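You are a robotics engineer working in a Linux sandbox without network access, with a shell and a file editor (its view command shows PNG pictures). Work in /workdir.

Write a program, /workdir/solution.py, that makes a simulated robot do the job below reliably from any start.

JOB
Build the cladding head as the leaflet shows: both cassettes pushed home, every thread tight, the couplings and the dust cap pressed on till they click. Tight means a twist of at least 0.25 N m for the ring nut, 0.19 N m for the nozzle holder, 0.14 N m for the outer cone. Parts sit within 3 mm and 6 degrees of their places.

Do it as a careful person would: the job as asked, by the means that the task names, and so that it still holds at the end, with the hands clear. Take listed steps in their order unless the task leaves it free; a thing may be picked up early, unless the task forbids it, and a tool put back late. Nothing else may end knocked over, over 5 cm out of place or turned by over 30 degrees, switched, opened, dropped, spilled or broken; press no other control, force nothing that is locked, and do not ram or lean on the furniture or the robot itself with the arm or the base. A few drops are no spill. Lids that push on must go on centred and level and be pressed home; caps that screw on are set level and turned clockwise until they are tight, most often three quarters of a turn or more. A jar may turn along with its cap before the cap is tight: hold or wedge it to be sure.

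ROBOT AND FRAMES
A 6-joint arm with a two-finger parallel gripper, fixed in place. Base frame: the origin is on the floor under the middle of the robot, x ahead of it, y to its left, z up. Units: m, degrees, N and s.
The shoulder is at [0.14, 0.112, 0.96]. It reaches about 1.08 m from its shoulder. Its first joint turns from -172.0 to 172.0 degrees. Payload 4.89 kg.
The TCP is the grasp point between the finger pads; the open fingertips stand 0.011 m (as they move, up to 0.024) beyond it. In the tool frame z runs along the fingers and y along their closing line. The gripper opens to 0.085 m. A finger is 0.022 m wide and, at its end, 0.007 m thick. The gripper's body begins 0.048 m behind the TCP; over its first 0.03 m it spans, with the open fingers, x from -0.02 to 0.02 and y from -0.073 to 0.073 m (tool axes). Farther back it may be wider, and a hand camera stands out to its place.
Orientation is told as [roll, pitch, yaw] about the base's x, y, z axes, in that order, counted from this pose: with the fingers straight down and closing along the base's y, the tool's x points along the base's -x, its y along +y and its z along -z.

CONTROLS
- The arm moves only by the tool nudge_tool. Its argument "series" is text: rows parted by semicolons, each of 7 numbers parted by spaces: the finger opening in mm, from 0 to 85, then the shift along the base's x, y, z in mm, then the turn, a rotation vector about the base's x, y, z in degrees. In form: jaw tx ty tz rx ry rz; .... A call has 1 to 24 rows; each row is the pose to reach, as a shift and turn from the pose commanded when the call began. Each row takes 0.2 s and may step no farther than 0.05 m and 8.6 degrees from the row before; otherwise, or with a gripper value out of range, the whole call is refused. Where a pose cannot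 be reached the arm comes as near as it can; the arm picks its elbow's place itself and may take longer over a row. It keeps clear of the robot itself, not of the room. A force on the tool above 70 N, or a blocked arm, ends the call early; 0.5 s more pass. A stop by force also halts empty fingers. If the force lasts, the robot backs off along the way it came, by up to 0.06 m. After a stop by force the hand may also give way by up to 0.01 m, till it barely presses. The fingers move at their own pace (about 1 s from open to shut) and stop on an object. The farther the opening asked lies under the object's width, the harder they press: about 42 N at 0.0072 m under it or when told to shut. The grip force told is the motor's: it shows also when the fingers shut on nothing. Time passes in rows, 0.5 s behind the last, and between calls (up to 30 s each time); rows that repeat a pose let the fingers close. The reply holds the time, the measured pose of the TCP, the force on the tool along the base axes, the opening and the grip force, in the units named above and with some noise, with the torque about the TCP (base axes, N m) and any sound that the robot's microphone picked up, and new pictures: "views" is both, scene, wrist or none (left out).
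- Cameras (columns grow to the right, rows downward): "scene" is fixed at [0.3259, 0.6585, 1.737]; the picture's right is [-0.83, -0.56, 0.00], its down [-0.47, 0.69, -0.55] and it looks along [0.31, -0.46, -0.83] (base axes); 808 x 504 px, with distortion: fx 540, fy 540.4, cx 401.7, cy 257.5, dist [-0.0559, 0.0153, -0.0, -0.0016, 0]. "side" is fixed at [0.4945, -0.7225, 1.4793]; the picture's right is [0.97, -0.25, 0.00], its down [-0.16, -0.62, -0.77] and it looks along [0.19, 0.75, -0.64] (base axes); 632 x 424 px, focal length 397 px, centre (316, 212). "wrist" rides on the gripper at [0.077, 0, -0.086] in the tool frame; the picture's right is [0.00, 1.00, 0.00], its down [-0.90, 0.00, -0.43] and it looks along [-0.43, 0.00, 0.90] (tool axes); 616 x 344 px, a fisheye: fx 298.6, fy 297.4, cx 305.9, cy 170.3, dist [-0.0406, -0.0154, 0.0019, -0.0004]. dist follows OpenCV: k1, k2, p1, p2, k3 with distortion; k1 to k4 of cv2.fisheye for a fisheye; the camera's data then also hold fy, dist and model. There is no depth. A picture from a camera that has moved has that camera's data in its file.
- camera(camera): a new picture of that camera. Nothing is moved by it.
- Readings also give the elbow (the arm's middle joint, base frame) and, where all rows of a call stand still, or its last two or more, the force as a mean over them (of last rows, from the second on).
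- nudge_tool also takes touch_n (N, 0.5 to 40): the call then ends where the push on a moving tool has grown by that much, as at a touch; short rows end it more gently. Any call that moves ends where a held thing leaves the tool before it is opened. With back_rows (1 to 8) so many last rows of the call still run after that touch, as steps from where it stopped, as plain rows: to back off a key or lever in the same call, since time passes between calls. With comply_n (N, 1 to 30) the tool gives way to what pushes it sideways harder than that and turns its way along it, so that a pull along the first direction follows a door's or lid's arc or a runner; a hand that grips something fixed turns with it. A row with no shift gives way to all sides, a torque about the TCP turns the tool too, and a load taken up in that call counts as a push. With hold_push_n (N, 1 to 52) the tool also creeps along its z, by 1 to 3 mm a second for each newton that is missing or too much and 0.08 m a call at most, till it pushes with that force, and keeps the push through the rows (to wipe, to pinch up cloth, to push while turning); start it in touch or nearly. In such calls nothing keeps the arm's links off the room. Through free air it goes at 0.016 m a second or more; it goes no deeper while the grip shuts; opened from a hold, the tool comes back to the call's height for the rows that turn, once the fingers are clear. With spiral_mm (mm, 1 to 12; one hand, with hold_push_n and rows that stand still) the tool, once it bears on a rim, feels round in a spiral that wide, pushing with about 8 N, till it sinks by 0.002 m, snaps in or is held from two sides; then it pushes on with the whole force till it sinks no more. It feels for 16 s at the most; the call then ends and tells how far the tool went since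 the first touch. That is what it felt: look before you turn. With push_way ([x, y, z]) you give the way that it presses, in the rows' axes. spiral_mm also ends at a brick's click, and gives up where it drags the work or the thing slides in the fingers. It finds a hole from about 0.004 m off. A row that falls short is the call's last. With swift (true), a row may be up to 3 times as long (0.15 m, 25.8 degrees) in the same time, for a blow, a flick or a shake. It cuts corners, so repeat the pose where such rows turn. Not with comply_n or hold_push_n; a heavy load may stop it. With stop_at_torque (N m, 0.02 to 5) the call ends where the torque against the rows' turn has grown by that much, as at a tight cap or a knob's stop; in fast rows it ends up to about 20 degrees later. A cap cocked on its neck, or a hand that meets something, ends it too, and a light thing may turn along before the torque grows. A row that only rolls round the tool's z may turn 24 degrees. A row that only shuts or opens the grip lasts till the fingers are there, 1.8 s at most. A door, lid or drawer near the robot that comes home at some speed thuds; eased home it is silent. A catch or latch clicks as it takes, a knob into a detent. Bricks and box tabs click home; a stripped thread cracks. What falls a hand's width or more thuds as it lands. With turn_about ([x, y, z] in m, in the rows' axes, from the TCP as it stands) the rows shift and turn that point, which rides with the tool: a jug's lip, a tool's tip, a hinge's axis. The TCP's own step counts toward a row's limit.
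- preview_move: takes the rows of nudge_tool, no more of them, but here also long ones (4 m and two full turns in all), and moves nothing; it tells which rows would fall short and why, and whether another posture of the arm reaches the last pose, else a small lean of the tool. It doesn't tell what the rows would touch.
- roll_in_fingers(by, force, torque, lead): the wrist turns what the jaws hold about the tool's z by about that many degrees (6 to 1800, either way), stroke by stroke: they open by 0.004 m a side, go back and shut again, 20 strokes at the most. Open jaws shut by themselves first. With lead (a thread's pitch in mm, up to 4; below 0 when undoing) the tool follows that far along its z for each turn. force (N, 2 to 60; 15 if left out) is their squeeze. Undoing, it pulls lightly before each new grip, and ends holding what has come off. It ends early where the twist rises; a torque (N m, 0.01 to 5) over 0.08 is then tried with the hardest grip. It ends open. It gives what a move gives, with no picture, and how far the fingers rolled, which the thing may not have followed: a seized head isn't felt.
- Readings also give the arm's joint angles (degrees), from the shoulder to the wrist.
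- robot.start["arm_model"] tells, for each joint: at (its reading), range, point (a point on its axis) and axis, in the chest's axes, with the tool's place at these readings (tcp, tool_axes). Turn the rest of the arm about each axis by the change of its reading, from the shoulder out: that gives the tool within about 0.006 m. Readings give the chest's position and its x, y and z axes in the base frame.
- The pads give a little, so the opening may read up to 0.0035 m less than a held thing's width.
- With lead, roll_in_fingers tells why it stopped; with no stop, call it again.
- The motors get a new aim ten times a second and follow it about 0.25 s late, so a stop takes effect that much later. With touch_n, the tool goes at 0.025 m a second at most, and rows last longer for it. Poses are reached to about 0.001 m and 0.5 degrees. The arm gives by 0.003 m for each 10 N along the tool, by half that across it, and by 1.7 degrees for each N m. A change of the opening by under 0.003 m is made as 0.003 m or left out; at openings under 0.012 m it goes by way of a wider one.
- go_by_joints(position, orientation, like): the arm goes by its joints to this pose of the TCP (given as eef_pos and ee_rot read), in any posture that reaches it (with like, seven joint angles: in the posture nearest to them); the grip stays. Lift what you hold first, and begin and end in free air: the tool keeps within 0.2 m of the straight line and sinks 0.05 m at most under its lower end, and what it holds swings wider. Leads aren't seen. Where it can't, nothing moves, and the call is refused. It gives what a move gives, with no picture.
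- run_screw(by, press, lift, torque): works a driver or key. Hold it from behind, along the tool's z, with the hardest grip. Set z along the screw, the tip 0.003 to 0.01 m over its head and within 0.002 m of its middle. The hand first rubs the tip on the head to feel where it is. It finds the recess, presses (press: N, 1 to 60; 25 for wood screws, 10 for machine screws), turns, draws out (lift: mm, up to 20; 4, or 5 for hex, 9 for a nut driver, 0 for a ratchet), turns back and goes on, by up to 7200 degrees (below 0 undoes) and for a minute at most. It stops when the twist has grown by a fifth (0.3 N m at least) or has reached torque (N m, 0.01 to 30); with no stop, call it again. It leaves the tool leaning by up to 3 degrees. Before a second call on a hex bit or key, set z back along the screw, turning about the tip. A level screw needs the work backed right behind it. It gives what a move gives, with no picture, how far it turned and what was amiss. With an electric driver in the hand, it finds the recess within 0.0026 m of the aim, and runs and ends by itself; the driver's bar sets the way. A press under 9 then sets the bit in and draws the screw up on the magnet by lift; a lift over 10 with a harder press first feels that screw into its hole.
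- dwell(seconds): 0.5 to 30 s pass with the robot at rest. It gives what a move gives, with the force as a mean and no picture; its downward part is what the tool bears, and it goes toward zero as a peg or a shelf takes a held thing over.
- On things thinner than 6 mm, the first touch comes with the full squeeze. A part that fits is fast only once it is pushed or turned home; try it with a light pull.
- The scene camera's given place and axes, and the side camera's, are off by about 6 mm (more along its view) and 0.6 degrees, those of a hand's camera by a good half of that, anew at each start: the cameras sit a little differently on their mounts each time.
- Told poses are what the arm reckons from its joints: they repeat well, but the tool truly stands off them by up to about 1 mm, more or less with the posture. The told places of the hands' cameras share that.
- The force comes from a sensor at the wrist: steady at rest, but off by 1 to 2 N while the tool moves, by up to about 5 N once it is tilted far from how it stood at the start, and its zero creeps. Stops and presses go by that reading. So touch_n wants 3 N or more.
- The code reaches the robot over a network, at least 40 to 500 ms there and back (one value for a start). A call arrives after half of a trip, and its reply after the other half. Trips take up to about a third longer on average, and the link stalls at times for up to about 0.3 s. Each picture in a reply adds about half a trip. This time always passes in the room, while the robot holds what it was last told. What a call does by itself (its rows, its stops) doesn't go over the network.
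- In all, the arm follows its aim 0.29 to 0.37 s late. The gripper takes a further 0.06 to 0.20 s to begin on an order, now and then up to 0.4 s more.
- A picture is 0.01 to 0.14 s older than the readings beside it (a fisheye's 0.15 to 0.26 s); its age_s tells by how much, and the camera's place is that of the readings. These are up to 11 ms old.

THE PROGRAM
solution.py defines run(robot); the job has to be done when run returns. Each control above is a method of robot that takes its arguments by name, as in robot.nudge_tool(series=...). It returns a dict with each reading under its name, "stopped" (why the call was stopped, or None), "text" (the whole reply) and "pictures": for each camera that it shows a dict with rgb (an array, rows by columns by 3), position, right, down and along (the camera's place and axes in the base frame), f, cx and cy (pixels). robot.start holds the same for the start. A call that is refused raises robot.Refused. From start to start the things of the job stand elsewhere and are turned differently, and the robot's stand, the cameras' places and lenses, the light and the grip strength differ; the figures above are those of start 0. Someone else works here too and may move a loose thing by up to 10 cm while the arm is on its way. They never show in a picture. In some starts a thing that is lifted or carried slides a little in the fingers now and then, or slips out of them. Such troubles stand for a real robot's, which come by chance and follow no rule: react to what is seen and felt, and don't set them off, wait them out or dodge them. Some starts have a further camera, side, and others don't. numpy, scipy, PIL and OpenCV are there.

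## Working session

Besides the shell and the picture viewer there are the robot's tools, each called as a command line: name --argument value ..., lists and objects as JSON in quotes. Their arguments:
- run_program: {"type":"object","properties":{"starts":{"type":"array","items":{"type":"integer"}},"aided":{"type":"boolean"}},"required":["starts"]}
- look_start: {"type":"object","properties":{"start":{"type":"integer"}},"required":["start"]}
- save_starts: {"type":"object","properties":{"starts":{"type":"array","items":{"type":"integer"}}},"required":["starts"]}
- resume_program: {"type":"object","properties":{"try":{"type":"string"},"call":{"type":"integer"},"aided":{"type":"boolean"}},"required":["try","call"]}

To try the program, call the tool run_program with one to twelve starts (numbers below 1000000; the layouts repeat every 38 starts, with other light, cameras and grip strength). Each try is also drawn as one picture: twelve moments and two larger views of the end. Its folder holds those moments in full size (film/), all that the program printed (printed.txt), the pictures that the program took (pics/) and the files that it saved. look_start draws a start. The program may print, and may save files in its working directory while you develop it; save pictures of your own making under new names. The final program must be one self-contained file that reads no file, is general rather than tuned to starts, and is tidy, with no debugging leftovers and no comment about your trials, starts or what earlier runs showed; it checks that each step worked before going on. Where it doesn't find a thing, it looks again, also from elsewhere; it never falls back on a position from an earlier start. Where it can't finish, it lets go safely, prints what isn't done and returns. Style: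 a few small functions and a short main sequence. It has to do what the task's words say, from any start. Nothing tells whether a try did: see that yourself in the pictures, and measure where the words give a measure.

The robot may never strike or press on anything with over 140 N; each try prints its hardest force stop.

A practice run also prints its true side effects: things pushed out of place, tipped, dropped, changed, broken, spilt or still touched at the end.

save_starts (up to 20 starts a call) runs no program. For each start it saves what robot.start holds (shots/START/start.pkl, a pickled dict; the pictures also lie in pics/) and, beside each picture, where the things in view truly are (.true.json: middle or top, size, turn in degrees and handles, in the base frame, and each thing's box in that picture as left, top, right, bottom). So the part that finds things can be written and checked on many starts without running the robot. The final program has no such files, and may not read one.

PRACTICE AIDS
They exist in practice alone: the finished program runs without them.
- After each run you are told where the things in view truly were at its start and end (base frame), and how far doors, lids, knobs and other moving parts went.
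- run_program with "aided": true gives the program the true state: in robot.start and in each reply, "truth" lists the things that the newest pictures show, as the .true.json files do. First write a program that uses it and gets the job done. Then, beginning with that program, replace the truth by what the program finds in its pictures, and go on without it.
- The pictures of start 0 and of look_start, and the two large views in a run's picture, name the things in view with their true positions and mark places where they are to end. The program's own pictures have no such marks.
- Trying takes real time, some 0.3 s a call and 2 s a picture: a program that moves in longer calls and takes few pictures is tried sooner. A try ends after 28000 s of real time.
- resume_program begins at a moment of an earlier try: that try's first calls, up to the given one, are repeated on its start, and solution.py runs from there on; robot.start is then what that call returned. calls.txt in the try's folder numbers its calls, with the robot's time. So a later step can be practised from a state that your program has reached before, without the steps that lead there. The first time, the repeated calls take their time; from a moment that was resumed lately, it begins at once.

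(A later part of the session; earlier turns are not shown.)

```bash
cd /workdir/dev; cat m80_job.py
```

```text
# ---------------------------------------------------------------- picking up and setting down

def close_in(cell, part, grasp):
    """Looks at a part once more from close by; gives the grasp corrected by what was seen."""
    kind = part.kind
    hover, middle = shift(z=HOVER) @ grasp.start @ grasp.hold.tool, kind.middle(grasp.start)
    if cell.room(part).in_sight((hover @ cell.mount)[:3, 3], middle):
        view = cell.look_from(hover, grasp.opening)
    else:
        view = cell.gaze(middle, heading_of(middle - SHOULDER), 190)
    seen = cell.confirm(part, grasp.start, view)
    if seen is None:
        part.lose()
        raise Changed(f"the {kind.name} is not where it was")
    part.pose = seen
    cell.note_gone([view])
    if any(other.last_seen is not None for other in cell.loose()):
        raise Changed("a neighbour has been moved")
    if norm(kind.middle(seen) - middle) > 3 or norm(turn_of(seen @ inv(grasp.start))) > 6:
        raise Changed(f"the {kind.name} lies differently")
    return grasp._replace(start=seen)


def grip(cell, part, grasp):
    """Comes down on a part and closes the fingers on it."""
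    arm, hold = cell.arm, grasp.hold
    T = grasp.start @ hold.tool
    hover = shift(z=HOVER) @ T
    if norm(arm.aim[:3, 3] - hover[:3, 3]) > 5 or norm(turn_of(arm.aim @ inv(hover))) > 7:
        cell.go(hover, grasp.opening)
    arm.line(shift(z=20) @ T, step=15, rest=2, jaw=grasp.opening)
    arm.tare()
    arm.line(T, step=4, rest=2, touch_n=6)
    if arm.pose[2, 3] - T[2, 3] < 2.5:
        arm.set_jaw(hold.width - 5 if part.kind is CAP else 0, rest=2)
    if not arm.holds() or abs(arm.gap - hold.width) > 2:
        arm.set_jaw(grasp.opening, rest=2)
        arm.line(hover, step=12)
        if not part.on_body:
            part.lose()
        raise Trouble(f"the {part.kind.name} was missed")
    cell.part, cell.grasp, cell.held, arm.clicked = part, grasp, inv(arm.pose) @ grasp.start, False
    cell.held[1, 3] -= carry(cell.held, hold.middle)[1]


def lift(cell):
    """Raises the part that has just been gripped."""
    arm, T = cell.arm, cell.grasp.start @ cell.grasp.hold.tool
    if not (arm.line(shift(z=8) @ T, step=4) and arm.line(shift(z=HOVER) @ T, step=15) and arm.holds()):
        raise Trouble(f"the {cell.part.kind.name} did not come along")


def look_in_hand(cell, T):
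    """Takes the held part to a pose and corrects its place in the hand if it has slid."""
    view = cell.look_from(T @ inv(cell.held))
    if not cell.arm.holds():
        raise Trouble(f"the {cell.part.kind.name} slipped out")
    assumed, frame = view.tool @ cell.held, view.tool @ pose(carry(cell.held, cell.grasp.hold.middle))
    seen = fit(cell.part.kind.shape, assumed, [view], np.array([2, .3, 2, .5, 3, .5]), frame, reaches=WIDE_REACHES)
    change = seen @ inv(assumed) @ frame
    slide, swing = (change - frame)[:3, 3], turn_of(inv(frame) @ change)
    # One picture tells little along its line of sight: there, the most nearly upright slide is taken.
    sight, weights = unit(frame[:3, 3] - view.eye), np.array([2, 2, .1])
    slide -= sight * (sight @ (weights * slide)) / (sight @ (weights * sight) + .2)
    slid = pose(slide * (norm(slide) > 1.5)) @ frame @ turn(swing * (norm(swing) > 6.5))
    cell.held = inv(view.tool) @ slid @ inv(frame) @ assumed


def let_go(cell, back):
    """Opens the fingers, draws the hand back by a vector and gives a view from there."""
    cell.part.pose, cell.part = cell.arm.pose @ cell.held, None
    cell.arm.set_jaw(cell.grasp.hold.width + 7, rest=2)
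    cell.arm.line(pose(back) @ cell.arm.aim, step=12, rest=3, views="wrist")
    return cell.view()


def leave_on_table(cell):
    """Lets go of the held part and notes how it comes to rest."""
    part, view = cell.part, let_go(cell, HOVER * Z)
    part.on_body, part.moves = False, part.moves + 1
    seen = cell.confirm(part, part.kind.settled(part.pose), view)
    if seen is None:
        part.lose()
    else:
        part.pose = seen


def set_down(cell, goal):
    look_in_hand(cell, shift(z=HOVER) @ goal)
    cell.arm.line(shift(z=10) @ goal @ inv(cell.held), step=15, rest=2)
    cell.arm.line(shift(z=-4) @ goal @ inv(cell.held), step=1.5, touch_n=3.5)
    leave_on_table(cell)


def set_aside(cell, part, grasp):
    grip(cell, part, grasp)
    lift(cell)
    set_down(cell, grasp.goal)


def draw_in(cell, part, grasp):
    grip(cell, part, grasp)
    cell.arm.line(pose((grasp.goal - grasp.start)[:3, 3]) @ cell.arm.aim, step=5, rest=2)
    leave_on_table(cell)


def scoot(cell, part, grasp):
    """Slides a part over the table under the shut fingertips."""
    arm, T, slide = cell.arm, grasp.start @ grasp.hold.tool, (grasp.goal - grasp.start)[:3, 3]
    cell.go(shift(z=25) @ T, jaw=0, rest=2)
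    if not arm.line(shift(z=-7) @ T, step=2, touch_n=4):
        arm.line(pose(slide) @ arm.aim, step=2.5, hold_push_n=7, push_way=[0, 0, -1])
    arm.line(shift(z=HOVER) @ arm.aim, step=12)
    part.moves += 1
    part.lose(part.kind.middle(grasp.goal))


# ---------------------------------------------------------------- planning

GOOD = -1.2
Move = namedtuple("Move", "score part grasp act")


def move_aside(cell, part, room, start):
    """The move that takes a part to a handier place on the table."""
    if part.kind is CARRIER and norm(start[:2, 3] - SHOULDER[:2]) > 1045:
        choices = [(plan_drag(room, start), draw_in)]
    else:
        choices = [(plan_staging(room, part.kind, start, cell.free_spots(part)), set_aside)]
    if score_of(choices[0][0]) < 2 * GOOD:
        choices.append((plan_scoot(room, part.kind, start), scoot))
    return max((Move(score_of(grasp), part, grasp, act) for grasp, act in choices), key=score_of)


def move_to_seat(cell, part, room, start, stops=3):
    """The first of the moves that bring a part to its seat, scored by the hardest of them."""
    offsets = np.outer((0, 5, part.stand_off / 2, part.stand_off), cell.way(part))
    grasp = plan_fitting(room, part.kind, start, cell.body @ part.seat, offsets)
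    direct = Move(score_of(grasp), part, grasp, put_on)
    aside = move_aside(cell, part, room, start) if direct.score < GOOD and stops and part.moves < 6 else None
    if score_of(aside) > direct.score + .5:
        after = move_to_seat(cell, part, room, part.kind.settled(aside.grasp.goal), stops - 1)
        return max(direct, aside._replace(score=min(aside.score, after.score) - .5), key=score_of)
    return direct


def with_room_made(cell, part, plan):
    """The plan's move for a part, or the moving of a neighbour if that makes it much easier."""
    moves = [plan(cell, part, cell.room(part), part.pose)]
    ends = [part.kind.middle(part.pose), carry(cell.body, part.seat[:3, 3] + part.entry * part.way)]
    distances = {other: norm(other.kind.middle(other.pose) - ends, axis=1).min() - other.kind.shape.radius
                 for other in cell.loose() if other is not part and other.pose is not None and other.moves < 3}
    for other in sorted(distances, key=distances.get)[:5]:
        if max(map(score_of, moves)) < GOOD and distances[other] < 130:
            aside = move_aside(cell, other, cell.room(other), other.pose)
            if aside.grasp:
                after = plan(cell, part, cell.room(part, other), part.pose)
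                last_resort = -20 - distances[other] / 50 if distances[other] < 70 else -np.inf
                moves.append(aside._replace(score=max(min(aside.score, after.score) - .6, last_resort)))
    move = max(moves, key=score_of)
    if move.score == -np.inf:
        raise DeadEnd(f"no way to get hold of the {part.kind.name}")
    return move


def in_the_way(cell, part, other):
    """Whether another part stands where this one has to slide in."""
    path = [carry(cell.body @ pose(far * part.way) @ part.seat, part.kind.shape.skin) for far in (30, part.stand_off)]
    return cKDTree(np.vstack(path)).query(carry(other.pose, other.kind.shape.skin))[0].min() < 5


def about_to_be_shut_in(cell, part, other):
    """Whether another part, which will be hard to get at in its turn, gets harder with this one on the body."""
    def room_before(later):
        return cell.room(other, fitted=cell.parts[:cell.parts.index(later)])

    if other.moves > 1 or norm(carry(inv(cell.body), other.kind.middle(other.pose))[:2]) > 190:
        return False
    if other.outlook is None or other.outlook[0] is not other.pose:
        other.outlook = other.pose, move_to_seat(cell, other, room_before(other), other.pose).score
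    if other.outlook[1] > GOOD:
        return False
    now, later = (move_aside(cell, other, room, other.pose).score
                  for room in (cell.room(other), room_before(cell.parts[cell.parts.index(part) + 1])))
    return now > max(later, other.outlook[1]) + .4


def next_move(cell, part):
    """What to move next so as to get this part to its seat."""
    for other in cell.loose():
        if other is not part and other.pose is not None:
            if in_the_way(cell, part, other) or about_to_be_shut_in(cell, part, other):
                return with_room_made(cell, other, move_aside)
    return with_room_made(cell, part, move_to_seat)


def sort_jets(cell):
    """Gives the standing jets to the sockets that come first, which are the harder ones to reach."""
    jets = [part for part in cell.loose() if part.kind is JET and part.pose is not None]
    for jet, T in zip(jets, sorted((jet.pose for jet in jets), key=lambda T: T[2, 2] < .9)):
        jet.pose = T


# ---------------------------------------------------------------- putting parts on

LEAD = 1.5
PLACE_TOLERANCE = 3.


def left_to_go(cell):
    return (cell.arm.pose @ cell.held - cell.grasp.goal)[:3, 3] @ cell.way(cell.part)


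def line_up(cell, twist=0):
    """Brings the held part to just before its opening."""
    part, way, goal = cell.part, cell.way(cell.part), cell.grasp.goal @ turn(twist * Z)
    look_in_hand(cell, pose(part.stand_off * way) @ goal)
    cell.arm.line(pose(part.entry * way) @ goal @ inv(cell.held), step=8, rest=2)
    cell.arm.tare()


def off_seat(cell):
    return (cell.arm.pose @ cell.held - cell.body @ cell.part.seat)[:3, 3]


def before_seat(cell):
    """Whether the held part is somewhere on the last straight of its way home."""
    way = cell.way(cell.part)
    return norm(np.cross(off_seat(cell), way)) < 15 and off_seat(cell) @ way > -15


def draw_off(cell):
    way = cell.way(cell.part)
    cell.arm.line(pose(max(0, cell.part.stand_off - off_seat(cell) @ way) * way) @ cell.arm.aim, step=6)


def insert(cell):
    """Slides the held part to its seat, feeling for the opening where it catches."""
    arm, part, way = cell.arm, cell.part, cell.way(cell.part)
    for twist in (2, -2, 0):
        for _ in range(5):
            before = left_to_go(cell)
            arm.line(pose(-(before + 2.5) * way) @ arm.aim, step=2 + part.entry / 60, touch_n=4)
            if arm.holds() and left_to_go(cell) > max(part.slack, before - 2):
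                arm.feel_for_hole(-way)
            if not arm.holds():
                raise Trouble(f"the {part.kind.name} slipped out")
            if left_to_go(cell) < part.slack:
                return arm.relax()
        draw_off(cell)
        line_up(cell, twist * (part.kind is CARRIER))
    raise Trouble(f"the {part.kind.name} doesn't go on")


def screw_down(cell):
    """Turns the held part till it twice running takes well over its torque."""
    arm, part, grasp = cell.arm, cell.part, cell.grasp
    sunk, stops = max(0., -left_to_go(cell) - 1), 0
    while stops < 2 and sunk < part.depth + 5 * LEAD:
        torque = part.torque * (1.45 if sunk < part.depth + 2 * LEAD else 1.2)
        reply = arm.roll(by=720, force=15, torque=torque, lead=LEAD)
        sunk += LEAD * reply["fingers rolled"] / 360
        stops = stops * (reply["fingers rolled"] < 60) + 1 if reply["stopped"] else 0
        place = shift(z=-min(sunk, part.depth)) @ grasp.goal
        arm.line(place @ inv(cell.held), jaw=grasp.hold.width + 14, rest=3)
    return stops == 2


def press_till_click(cell, part, home):
    """Presses a part down with shut fingers, in ever wider little circles if it is cocked."""
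    arm, room, choices = cell.arm, cell.room(part), []
    for lean in (0, 10, 20):
        tool = tool_at((0, 0, part.kind.shape.skin[:, 2].max()), 0, lean) @ shift(z=-fingertip(0))
        score, place = best_pose(room, spun(part.kind, home), tool, 0, FROM_ABOVE)
        choices += [] if score is None else [(score - lean / 30, place @ tool)]
    if not choices:
        raise Trouble(f"no room to press the {part.kind.name}")
    T = max(choices, key=lambda choice: choice[0])[1]
    cell.go(shift(z=35) @ T, jaw=0, rest=2)
    arm.line(shift(z=16) @ T, rest=2)
    arm.tare()
    touched = not arm.line(shift(z=-4) @ T, step=2, touch_n=4)
    for radius, force in ((2, 20), (3, 22), (3, 25), (4, 28), (4, 33), (4, 38)):
        if touched and arm.pose[2, 3] - T[2, 3] > -1.5:
            arm.push(-Z, force)
            if not arm.clicked:
                arm.follow([pose(radius * turn(angle * Z)[:3, 0]) @ arm.aim for angle in range(0, 361, 30)] + [arm.aim])
    height = arm.pose[2, 3] - T[2, 3]
    arm.line(shift(z=40) @ T, step=15)
    return arm.clicked or (touched and abs(height) < 1.2)


def look_at_seat(cell, part, home, view=None):
    """Notes where a part stands on its way home, from more sides if in doubt; gives how far it has to go."""
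    best, middle = NOTHING, part.kind.middle(home)
    inward = heading_of((cell.body[:3, 3] - middle) * (1, 1, 0) + 5 * cell.body[:3, 0])
    for twist in (None, 0, 70, -70)[view is None:]:
        view = view if twist is None else cell.gaze(middle, inward + twist, 190, lean=15)
        best = max(best, cell.sighting_on_body(part, home, view), key=lambda sighting: sighting.score)
        if best.score > .8 and (best.pose - home)[:3, 3] @ cell.way(part) < PLACE_TOLERANCE:
            break
    if best.score < .7:
        part.lose(middle)
        return np.inf
    part.pose, part.on_body = best.pose, True
    return (best.pose - home)[:3, 3] @ cell.way(part)


def fasten(cell):
    """Makes the held part fast at its seat, lets go of it and checks it."""
    arm, part, way = cell.arm, cell.part, cell.way(cell.part)
    home = pose(cell.home(part)[:3, 3], cell.grasp.goal[:3, :3])
    loose = part.torque and not screw_down(cell)
    if part.kind in (LENS, WINDOW, CAP):
        arm.push(-way, 15)
        arm.relax()
    view, part.on_body = let_go(cell, max(part.stand_off, 40) * way), True
    if part.clicks:
        if not (arm.clicked or press_till_click(cell, part, home)):
            look_at_seat(cell, part, home)
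            raise Trouble(f"the {part.kind.name} did not click")
    elif look_at_seat(cell, part, home, view) > PLACE_TOLERANCE or loose:
        raise Trouble(f"the {part.kind.name} is not home")
    part.pose, part.fitted = home, True


def put_on(cell, part, grasp):
    grip(cell, part, grasp)
    lift(cell)
    line_up(cell)
    insert(cell)
    fasten(cell)


def put_right(cell, part):
    """Takes hold of a part that is on the body but not home, and works it further on."""
    move = move_to_seat(cell, part, cell.room(part), part.pose, stops=0)
    if move.grasp is None:
        raise Trouble(f"no way to get hold of the {part.kind.name}")
    grip(cell, part, move.grasp._replace(goal=pose(move.grasp.goal[:3, 3], move.grasp.start[:3, :3])))
    insert(cell)
    fasten(cell)


def put_back(cell):
    """Sets the held part down at a free spot, or else where it was taken."""
    part, room, opening = cell.part, cell.room(), cell.grasp.hold.width + 7
    for tilt in part.kind.tilts:
        goals = places_to_rest(part.kind, tilt, cell.free_spots(part))
        _, goal = best_pose(room, goals, inv(cell.held), opening, FROM_ABOVE)
        if goal is not None:
            return set_down(cell, goal)
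    set_down(cell, cell.grasp.start)


def recover(cell):
    """Leaves the hand empty: puts back what it holds, or notes where that has gone."""
    arm, part = cell.arm, cell.part
    if part and arm.holds():
        if before_seat(cell):
            draw_off(cell)
        put_back(cell)
    elif part:
        over_seat, home = before_seat(cell), pose(cell.home(part)[:3, 3], cell.grasp.goal[:3, :3])
        cell.part = None
        part.lose(part.kind.middle(arm.pose @ cell.held))
        arm.set_jaw(cell.grasp.hold.width + 7)
        if over_seat:
            look_at_seat(cell, part, home)


# ---------------------------------------------------------------- the job

def leaflet_steps():
    """The parts in the order in which they go on."""
    def on_post(kind, height, top=168, **more):
        return Part(kind, shift(z=height), top + 4 - height, **more)

    return [*(Part(kind, shift(-38, 0, SLOTS[kind.colour]), 64, -X) for kind in (LENS, WINDOW)),
            *(Part(kind, PORTS[kind.colour] @ shift(z=-9.5), 14, slack=1.5, depth=4.5, clicks=True) for kind in COUPLINGS),
            on_post(INSULATOR, 66),
            on_post(JACKET, 76),
            on_post(SPACER, 98),
            on_post(CARRIER, 107.4),
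            on_post(DIFFUSER, 131.7),
            on_post(NUT, 150.5, depth=8.8, torque=.25),
            on_post(HOLDER, 162, slack=1.5, depth=4.5, torque=.19),
            on_post(INNER, 177.4, top=186),
            on_post(OUTER, 182.5, top=216, depth=4.5, torque=.14),
            *(Part(JET, shift(z=107.4) @ socket @ shift(z=-15), 19, socket[:3, 2]) for socket in SOCKETS),
            on_post(CAP, 207.2, top=216, slack=4, clicks=True)]


def advance(cell, part):
    """Makes one move towards having a part on the body: puts it on, or first moves it or another aside."""
    if part.on_body:
        return put_right(cell, part)
    cell.search(part)
    sort_jets(cell)
    move = next_move(cell, part)
    move.act(cell, move.part, close_in(cell, move.part, move.grasp))


def install(cell, part):
    """Gets one part onto the body, trying again after what goes wrong."""
    failures = 0
    for _ in range(30):
        try:
            recover(cell)
            advance(cell, part)
        except Trouble as trouble:
            failures += not isinstance(trouble, Changed)
            if failures > 7 or isinstance(trouble, DeadEnd):
                raise
        if part.fitted:
            return
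    raise Trouble(f"the {part.kind.name} could not be taken")


def build(cell):
    cell.survey()
    for part in cell.parts:
        install(cell, part)


def withdraw(cell):
    recover(cell)
    if cell.body is not None:
        cell.go(cell.body @ tool_at((-200, 0, 330), 0), jaw=85, rest=2)


def run(robot):
    cell = Cell(robot, leaflet_steps())
    try:
        build(cell)
        print("The cladding head is built.")
    except (Trouble, robot.Refused) as trouble:
        print(f"Stopped: {trouble}. Not done: {', '.join(part.kind.name for part in cell.parts if not part.fitted)}.")
    with suppress(Trouble, robot.Refused):
        withdraw(cell)
```

```bash
cd /workdir/dev; cat m00_head.py m10_arm.py m20_mesh.py m30_view.py
```

```text
"""Builds the cladding head in the order of its leaflet.

Lengths are in millimetres, angles in degrees, poses are 4x4 matrices in the base frame.
"""
import itertools
import re
from collections import namedtuple
from contextlib import suppress

import cv2
import numpy as np
from numpy.linalg import inv, norm
from scipy.ndimage import gaussian_filter1d
from scipy.optimize import linear_sum_assignment
from scipy.spatial import cKDTree
from scipy.spatial.transform import Rotation

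X, Y, Z = np.eye(3)


class Trouble(Exception):
    """A step did not work out."""


class Changed(Trouble):
    """Things were not where the plan had them; they have been noted, and a new plan is due."""


class DeadEnd(Trouble):
    """Trying again would not help."""


# ---------------------------------------------------------------- geometry

def unit(v):
    v = np.asarray(v, float)
    return v / (norm(v, axis=-1, keepdims=True) + 1e-12)


def pose(place=(0, 0, 0), axes=np.eye(3)):
    T = np.eye(4)
    T[:3, :3], T[:3, 3] = axes, place
    return T


def shift(x=0., y=0., z=0.):
    return pose((x, y, z))


def turn(vector):
    return pose(axes=Rotation.from_rotvec(np.asarray(vector, float), degrees=True).as_matrix())


def turn_of(T):
    return Rotation.from_matrix(T[:3, :3]).as_rotvec(degrees=True)


def carry(T, points):
    return np.asarray(points) @ T[:3, :3].T + T[:3, 3]


def nudged(T, step):
    """T after a small shift and turn, both in its own axes."""
    return T @ pose(step[:3]) @ turn(step[3:6])


def between(A, B, share):
    """The pose at this share of the straight way from A to B."""
    T = turn(share * turn_of(B @ inv(A))) @ A
    T[:3, 3] = A[:3, 3] + share * (B[:3, 3] - A[:3, 3])
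    return T


def angle_between(a, b):
    return np.degrees(np.arccos(np.clip(unit(a) @ unit(b), -1, 1)))


def heading_of(v):
    return np.degrees(np.arctan2(v[1], v[0]))


def wrapped(angle, period=360):
    return (angle + period / 2) % period - period / 2


DOWN = turn(180 * Y)


def tool_at(place, heading, lean=0.):
    """Tool pose with the fingers down, then leaning towards the heading, the camera behind them."""
    return pose(place) @ turn(heading * Z) @ turn(-lean * Y) @ DOWN


# ---------------------------------------------------------------- kinematics

SHOULDER = np.array([60., 0, 960])
UPPER_ARM, FOREARM, SIDESTEP, WRIST_LINK, HAND_LINK = 425., 392., 134., 100., 242.
JOINT_RANGE = np.array([[-100, 165], [-90, 107], [14, 158], [-60, 255], [22, 146], [-171, 171]])


def arm_frames(q):
    """The tool's pose and the arm's corner points at the six joint angles."""
    out, side = turn(q[0] * Z)[:3, :2].T

    def ray(angle):
        return out * np.sin(np.radians(angle)) + Z * np.cos(np.radians(angle))

    pitch = q[1] + q[2] - q[3]
    elbow = SHOULDER + UPPER_ARM * ray(q[1])
    fore = elbow + FOREARM * ray(q[1] + q[2])
    wrist = fore + SIDESTEP * side
    knuckle = wrist + WRIST_LINK * ray(pitch + 90)
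    T = turn(q[0] * Z) @ turn(pitch * Y) @ turn((90 - q[4]) * X) @ DOWN @ turn(q[5] * Z)
    T[:3, 3] = knuckle + HAND_LINK * T[:3, 2]
    return T, np.array([elbow, fore, wrist, knuckle])


def joints_for(T, spare=0.):
    """Joint angles for a tool pose, elbow up; None if it is out of reach or near a joint's end."""
    x_axis, z_axis = T[:3, 0], T[:3, 2]
    knuckle = T[:3, 3] - HAND_LINK * z_axis - SHOULDER
    span = np.hypot(*knuckle[:2])
    if span < 2 * SIDESTEP:
        return None
    base = np.arctan2(knuckle[1], knuckle[0]) - np.arcsin(SIDESTEP / span)
    out, side = np.array([np.cos(base), np.sin(base), 0]), np.array([-np.sin(base), np.cos(base), 0])
    link = unit(np.cross(z_axis, side))
    wrist = knuckle - WRIST_LINK * link
    r, z = wrist @ out, wrist[2]
    bend = (r * r + z * z - UPPER_ARM ** 2 - FOREARM ** 2) / (2 * UPPER_ARM * FOREARM)
    if abs(bend) >= 1:
        return None
    elbow = np.arccos(bend)
    upper = np.arctan2(r, z) - np.arctan2(FOREARM * np.sin(elbow), UPPER_ARM + FOREARM * bend)
    pitch = np.arctan2(-link[2], link @ out)
    roll = np.arctan2(x_axis @ np.cross(link, z_axis), -x_axis @ link)
    q = np.degrees([base, upper, elbow, upper + elbow - pitch, np.arccos(z_axis @ side), roll])
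    inside = (q > JOINT_RANGE[:, 0] + spare) & (q < JOINT_RANGE[:, 1] - spare)
    return q if inside.all() else None


# ---------------------------------------------------------------- moving the arm

class Arm:
    """Sends rows to the robot and keeps its last readings."""

    def __init__(self, robot):
        self.robot, self.jaw, self.clicked, self.leaning, self.barred = robot, 85., False, False, []
        self.note(robot.start, moved_itself=True)
        self.tare()

    def note(self, reply, moved_itself=False):
        axes = Rotation.from_euler("xyz", reply["ee_rot"], degrees=True).as_matrix()
        self.reply = reply
        self.pose = pose(1000 * np.array(reply["eef_pos"]), axes) @ DOWN
        self.joints = np.delete(reply["joint angles"], 2)
        self.force = np.array(reply["wrist_force"])
        self.gap, self.squeeze = 1000 * reply["finger_gap"], reply["finger_force"]
        self.clicked |= bool(re.search("heard:.*(snap|click)", reply.get("text", "")))
        if moved_itself:
            self.aim = self.pose
        was_leaning, self.leaning = self.leaning, "leant on" in reply.get("text", "")
        if self.leaning and not was_leaning:
            self.bar(self.pose)
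            raise Trouble("the arm has met something")
        return reply

    def follow(self, poses, jaw=None, views="none", **options):
        """Runs through the poses; True unless something stopped the arm on the way."""
        self.jaw = self.jaw if jaw is None else float(np.clip(jaw, 0, 85))
        poses = list(poses)
        while poses:
            goal = poses[-1]
            steps = [np.r_[T[:3, 3] - self.aim[:3, 3], turn_of(T @ inv(self.aim))] for T in poses[:24]]
            count = 1
            while count < len(steps) and norm(steps[count][3:] - steps[count - 1][3:]) < 8.5:
                count += 1
            rows = "; ".join(" ".join(f"{v:.3f}" for v in (self.jaw, *step)) for step in steps[:count])
            self.aim, poses = poses[count - 1], poses[count:]
            reply = self.robot.nudge_tool(series=rows, views="none" if poses else views, **options)
            if "out of reach" in reply["text"]:
                self.bar(goal)
            cut_short = bool(reply["stopped"]) or "out of reach" in reply["text"]
            at_rest = count > 2 and np.allclose(steps[count - 3], steps[count - 1])
            self.note(reply, cut_short or at_rest or "hold_push_n" in options or "comply_n" in options)
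            if cut_short:
                return False
        return True

    def tare(self):
        self.zero = self.force

    def load(self):
        return self.force - self.zero

    def relax(self):
        """Gives way to what pushes on the hand, so that nothing springs when the fingers open."""
        for _ in range(5):
            if norm(self.load()) > 2.5:
                self.line(pose(.35 * self.load()) @ self.aim, rest=1)
        self.aim = self.pose

    def push(self, way, force):
        """Pushes on in short steps till something clicks or pushes back with this force."""
        for _ in range(int(force / 2)):
            if not self.clicked and -self.load() @ way < force:
                self.line(pose(1.5 * way) @ self.aim, rest=1)

    def bar(self, T):
        """Notes a pose that the arm did not get to, so that later plans avoid its posture."""
        self.barred += [q for q in [joints_for(T, -8)] if q is not None]

    def line(self, goal, step=40., rest=0, **options):
        """Goes straight to the goal, by rows of at most this many millimetres."""
        far = max(norm(goal[:3, 3] - self.aim[:3, 3]) / step, norm(turn_of(goal @ inv(self.aim))) / 8)
        shares = np.linspace(0, 1, int(np.ceil(far)) + 1)[1:] if far else [1.]
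        return self.follow([between(self.aim, goal, s) for s in shares] + [goal] * rest, **options)

    def sweep(self, stations, rest=0, **options):
        """Goes through the joint postures, evenly in the joints."""
        return self.follow(swept_poses(stations) + [arm_frames(stations[-1])[0]] * rest, **options)

    def set_jaw(self, jaw, rest=1, **options):
        return self.follow([self.aim] * rest, jaw, **options)

    def feel_for_hole(self, way):
        self.follow([self.aim] * 4, hold_push_n=9, spiral_mm=3.5, push_way=list(way))
        self.relax()

    def roll(self, **options):
        return self.note(self.robot.roll_in_fingers(**options), moved_itself=True)

    def holds(self):
        """Whether something keeps the fingers from closing as far as they were told."""
        return self.gap > self.jaw + 2 and self.squeeze > 7


def swept_poses(stations):
    """Tool poses along the joint postures, no farther apart than a row may be."""
    poses = []
    for a, b in zip(stations, stations[1:]):
        for count in itertools.count(max(1, int(np.abs(b - a).max() / 8))):
            leg = [arm_frames(a + s * (b - a))[0] for s in np.linspace(0, 1, count + 1)]
            if all(norm(B[:3, 3] - A[:3, 3]) < 44 and norm(turn_of(B @ inv(A))) < 7.6
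                   for A, B in zip(leg, leg[1:])):
                break
        poses += leg[1:]
    return poses


# ---------------------------------------------------------------- meshes

def lathe(colour, *outline, at=np.eye(4), sides=36):
    """A turned piece from its (radius, height) outline, given from the bottom outwards and up."""
    r, z = np.array(outline, float).T
    around = np.exp(2j * np.pi * np.arange(sides) / sides) * (1 + 3.3 / sides ** 2)
    flat = r[:, None] * around
    return carry(at, np.stack([flat.real, flat.imag, z[:, None] + 0 * flat.real], -1)), colour


def prism(colour, corners, low, high, at=np.eye(4)):
    """An upright piece over a convex anticlockwise polygon."""
    rim = np.array(corners, float)
    hub = 0 * rim + rim.mean(0)
    rings = [np.c_[ring, np.full(len(rim), z)] for ring, z in ((hub, low), (rim, low), (rim, high), (hub, high))]
    return carry(at, rings), colour


def block(colour, xs, ys, zs, at=np.eye(4)):
    (x0, x1), (y0, y1) = sorted(xs), sorted(ys)
    return prism(colour, [(x0, y0), (x1, y0), (x1, y1), (x0, y1)], *sorted(zs), at)


def disc(colour, radius, at, rise=0.05):
    """A round mark on a face, such as a hole."""
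    return lathe(colour, (radius, 0), (radius, rise), (0, rise), at=at)


def ring(colour, bore, radius, height):
    return lathe(colour, (bore, 0), (radius, 0), (radius, height), (bore, height), (bore, 0))


class Shape:
    """Flat faces with colours, points along their edges, and points all over them."""

    def __init__(self, *pieces, spacing=1.5):
        faces, colours, edges = [], [], []
        for grid, colour in pieces:
            beside = np.roll(grid, -1, 1)
            quads = np.stack([grid[:-1], beside[:-1], beside[1:], grid[1:]], 2)
            normals = face_normals(quads)
            rims = np.stack([grid[:-1], beside[:-1], normals, np.roll(normals, 1, 0)], 2)
            seams = np.stack([grid[:-1], grid[1:], normals, np.roll(normals, 1, 1)], 2)
            edges += [rims[0 if np.allclose(grid[0], grid[-1]) else 1:].reshape(-1, 4, 3), seams.reshape(-1, 4, 3)]
            faces.append(quads.reshape(-1, 4, 3))
            colours += [colour] * len(faces[-1])
        self.faces, self.colours = np.concatenate(faces), np.array(colours)
        self.normals = face_normals(self.faces)
        self.sample_edges(np.concatenate(edges), spacing)
        self.skin = skin_points(self.faces, 2 * spacing)
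        corners = self.faces.reshape(-1, 3)
        self.centre = (corners.min(0) + corners.max(0)) / 2
        self.radius = norm(corners - self.centre, axis=1).max()

    def sample_edges(self, edges, spacing):
        length = norm(edges[:, 1] - edges[:, 0], axis=1)
        fold = (edges[:, 2] * edges[:, 3]).sum(1)
        counts = np.where((length > 0.3) & (fold < 0.9999), np.ceil(length / spacing), 0).astype(int)
        which = np.repeat(np.arange(len(edges)), counts)
        share = (np.concatenate([np.arange(n) for n in counts]) + 0.5) / counts[which]
        along = (edges[:, 1] - edges[:, 0])[which]
        self.edge_points = edges[which, 0] + share[:, None] * along
        self.edge_steps = along / counts[which, None]
        self.edge_normals, self.edge_sharp = edges[which, 2:], fold[which] < 0.5

    def fronts(self, eye):
        return ((eye - self.faces[:, 0]) * self.normals).sum(1) > 0

    def hides(self, eye, points):
        """Which of the points lie behind this shape, seen from the eye (all in its own frame)."""
        front = self.fronts(eye)
        quads, normals = self.faces[front] - eye, self.normals[front]
        rays = points - eye
        rays = (rays - 0.8 * unit(rays)).astype(np.float32)
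        hit = rays @ normals.T.astype(np.float32) < (quads[:, 0] * normals).sum(1)
        for corner in range(4):
            hit &= rays @ np.cross(quads[:, corner - 1], quads[:, corner]).T.astype(np.float32) <= 0
        return hit.any(1)

    def outline(self, eye):
        """Numbers of the edge points that show from the eye."""
        facing = np.einsum("nk,njk->nj", unit(eye - self.edge_points), self.edge_normals)
        shown = np.flatnonzero((facing.prod(1) < 0) | (self.edge_sharp & (facing.min(1) > 0)))
        return shown[~self.hides(eye, self.edge_points[shown])]


def face_normals(quads):
    return unit(np.cross(quads[..., 2, :] - quads[..., 0, :], quads[..., 3, :] - quads[..., 1, :]))


def skin_points(faces, spacing):
    points = []
    for a, b, c, d in faces:
        u, v = (np.linspace(0, 1, int(max(norm(p - q), norm(r - s)) / spacing) + 2)[:, None]
                for p, q, r, s in ((a, b, c, d), (a, d, b, c)))
        points.append(((a + u * (b - a)) * (1 - v[:, None]) + (d + u * (c - d)) * v[:, None]).reshape(-1, 3))
    points = np.concatenate(points)
    return points[np.unique(np.round(points / spacing * 1.3), axis=0, return_index=True)[1]]


# ---------------------------------------------------------------- pictures

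NOMINAL_MOUNT = shift(77, 0, -86) @ turn(-25.5 * Y) @ turn(90 * Z)
WIDE_REACHES = (8, 6, 4, 3, 2, 1.5, 1, 1)


class View:
    """A picture of the hand's fisheye camera with the tool pose and the opening it was taken at."""

    def __init__(self, picture, tool, gap, mount):
        self.rgb = np.asarray(picture["rgb"], np.float32)
        self.focal = np.array([picture["f"], picture["fy"]])
        self.middle = np.array([picture["cx"], picture["cy"]])
        self.bend = np.r_[np.array(picture["dist"])[3::-1], 1]
        self.size = np.array(self.rgb.shape[1::-1])
        self.tool, self.hand = tool, (hand_shape(gap), tool)
        self.remount(mount)

    def remount(self, mount):
        self.pose = self.tool @ mount
        self.eye = self.pose[:3, 3]

    def project(self, points):
        local = (np.asarray(points) - self.eye) @ self.pose[:3, :3]
        off = np.hypot(local[..., 0], local[..., 1]) + 1e-9
        angle = np.minimum(np.arctan2(off, local[..., 2]), 1.5)
        return self.middle + self.focal * local[..., :2] * (angle * np.polyval(self.bend, angle ** 2) / off)[..., None]

    def rays(self, pixels):
        flat = (np.asarray(pixels) - self.middle) / self.focal
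        angle = off = norm(flat, axis=-1, keepdims=True) + 1e-9
        for _ in range(6):
            angle = off / np.polyval(self.bend, angle ** 2)
        return np.concatenate([flat / off * np.sin(angle), np.cos(angle)], -1) @ self.pose[:3, :3].T

    def on_level(self, pixels, height):
        rays = self.rays(pixels)
        return self.eye + rays * (height - self.eye[2]) / np.minimum(rays[..., 2:], -1e-3)

    def shows(self, pixels, border=4):
        inside = ((pixels > border) & (pixels < self.size - 1 - border)).all(-1)
        return inside & (norm(pixels - self.middle, axis=-1) < self.size[0] / 2 - 12 - border)


def sample(image, pixels, how=cv2.INTER_CUBIC):
    return cv2.remap(image, pixels.astype(np.float32), None, how, borderMode=cv2.BORDER_REPLICATE)


def edge_terms(shape, T, view, reach, others=()):
    """Searches the picture across each visible edge of a shape at the pose T.

    Gives, for each edge point: its place, the pixels that it moves across the edge for each
    millimetre, the pixels from it to the edge in the picture, its length and that edge's strength.
    """
    shown = shape.outline(carry(inv(T), view.eye))
    points = carry(T, shape.edge_points[shown])
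    keep = view.shows(view.project(points))
    for other, place in [view.hand, *others]:
        back = inv(place)
        keep[keep] = ~other.hides(carry(back, view.eye), carry(back, points[keep]))
    shown, points = shown[keep], points[keep]
    if not len(points):
        return np.zeros((0, 3)), np.zeros((0, 3)), *np.zeros((3, 0))
    pixels = view.project(points)
    slopes = np.stack([view.project(points + 0.05 * axis) - pixels for axis in (X, Y, Z)], -1) / 0.05
    along = np.einsum("njk,nk->nj", slopes, shape.edge_steps[shown] @ T[:3, :3].T)
    across = unit(along[:, ::-1] * (1, -1))
    offsets = np.arange(-np.ceil(2 * reach) - 2, np.ceil(2 * reach) + 2.1, 0.5)
    lines = pixels[:, None] + offsets[:, None] * across[:, None]
    profile = sum(sample(view.rgb, lines + s * unit(along)[:, None]) for s in (-0.8, 0.8)) / 2
    strength = 2 * norm(gaussian_filter1d(profile, 1.2, axis=1, order=1), axis=-1)
    peak = (strength[:, 1:-1] >= strength[:, :-2]) & (strength[:, 1:-1] >= strength[:, 2:])
    best = 1 + np.argmax(peak * np.sqrt(strength[:, 1:-1]) * np.exp(-0.5 * (offsets[1:-1] / reach) ** 2), axis=1)
    before, top, after = (strength[np.arange(len(best)), best + k] for k in (-1, 0, 1))
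    found = offsets[best] + 0.25 * np.clip((after - before) / (2 * top - before - after + 1e-6), -1, 1)
    return points, np.einsum("nj,njk->nk", across, slopes), found, norm(along, axis=1), top


def robust_step(rows, found, length, strength, reach, firmness, step):
    """The change of a step that best brings the edges to where they were found, ignoring strays."""
    trust, change = np.minimum(length, 4) / 4 * np.clip((strength - 3) / 20, 0, 1), 0 * step
    for width in (0.9, 0.63, 0.45):
        weighted = rows.T * trust / (1 + ((found - rows @ change) / (width * reach)) ** 2) ** 2
        change = np.linalg.solve(weighted @ rows + firmness, weighted @ found - firmness @ step)
    return change


def motion_rows(points, slopes, frame):
    """How far edge points move in the picture for a shift and a turn in the frame's axes."""
    axes = frame[:3, :3]
    return np.c_[slopes @ axes, np.radians(np.cross(points - frame[:3, 3], slopes) @ axes)]


def fit(shape, T, views, slack, frame=None, others=(), reaches=(4, 3, 2, 1.5, 1, 1)):
    """Moves a pose till the shape's edges lie on those in the pictures.

    slack tells how far it is likely to be off along and about the axes of the frame.
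    """
    frame = pose(carry(T, shape.centre)) if frame is None else frame
    firmness = np.diag(1 / np.maximum(slack, 1e-3) ** 2)
    inner, step = inv(frame) @ T, np.zeros(6)
    for reach in reaches:
        moved = nudged(frame, step)
        points, slopes, found, length, strength = map(np.concatenate, zip(
            *(edge_terms(shape, moved @ inner, view, reach, others) for view in views)))
        rows = motion_rows(points, slopes, pose(moved[:3, 3], frame[:3, :3]))
        step += robust_step(rows, found, length, strength, reach, firmness, step)
    return nudged(frame, step) @ inner


def edge_tally(shape, T, view, others=()):
    """The length of a shape's edges that the picture bears out, and that of all its visible edges."""
    _, _, found, length, strength = edge_terms(shape, T, view, 1, others)
    return (length * (abs(found) < 0.9) * (strength > 6)).sum(), length.sum() + 10


def edge_match(shape, T, view, others=()):
    return np.divide(*edge_tally(shape, T, view, others))
```

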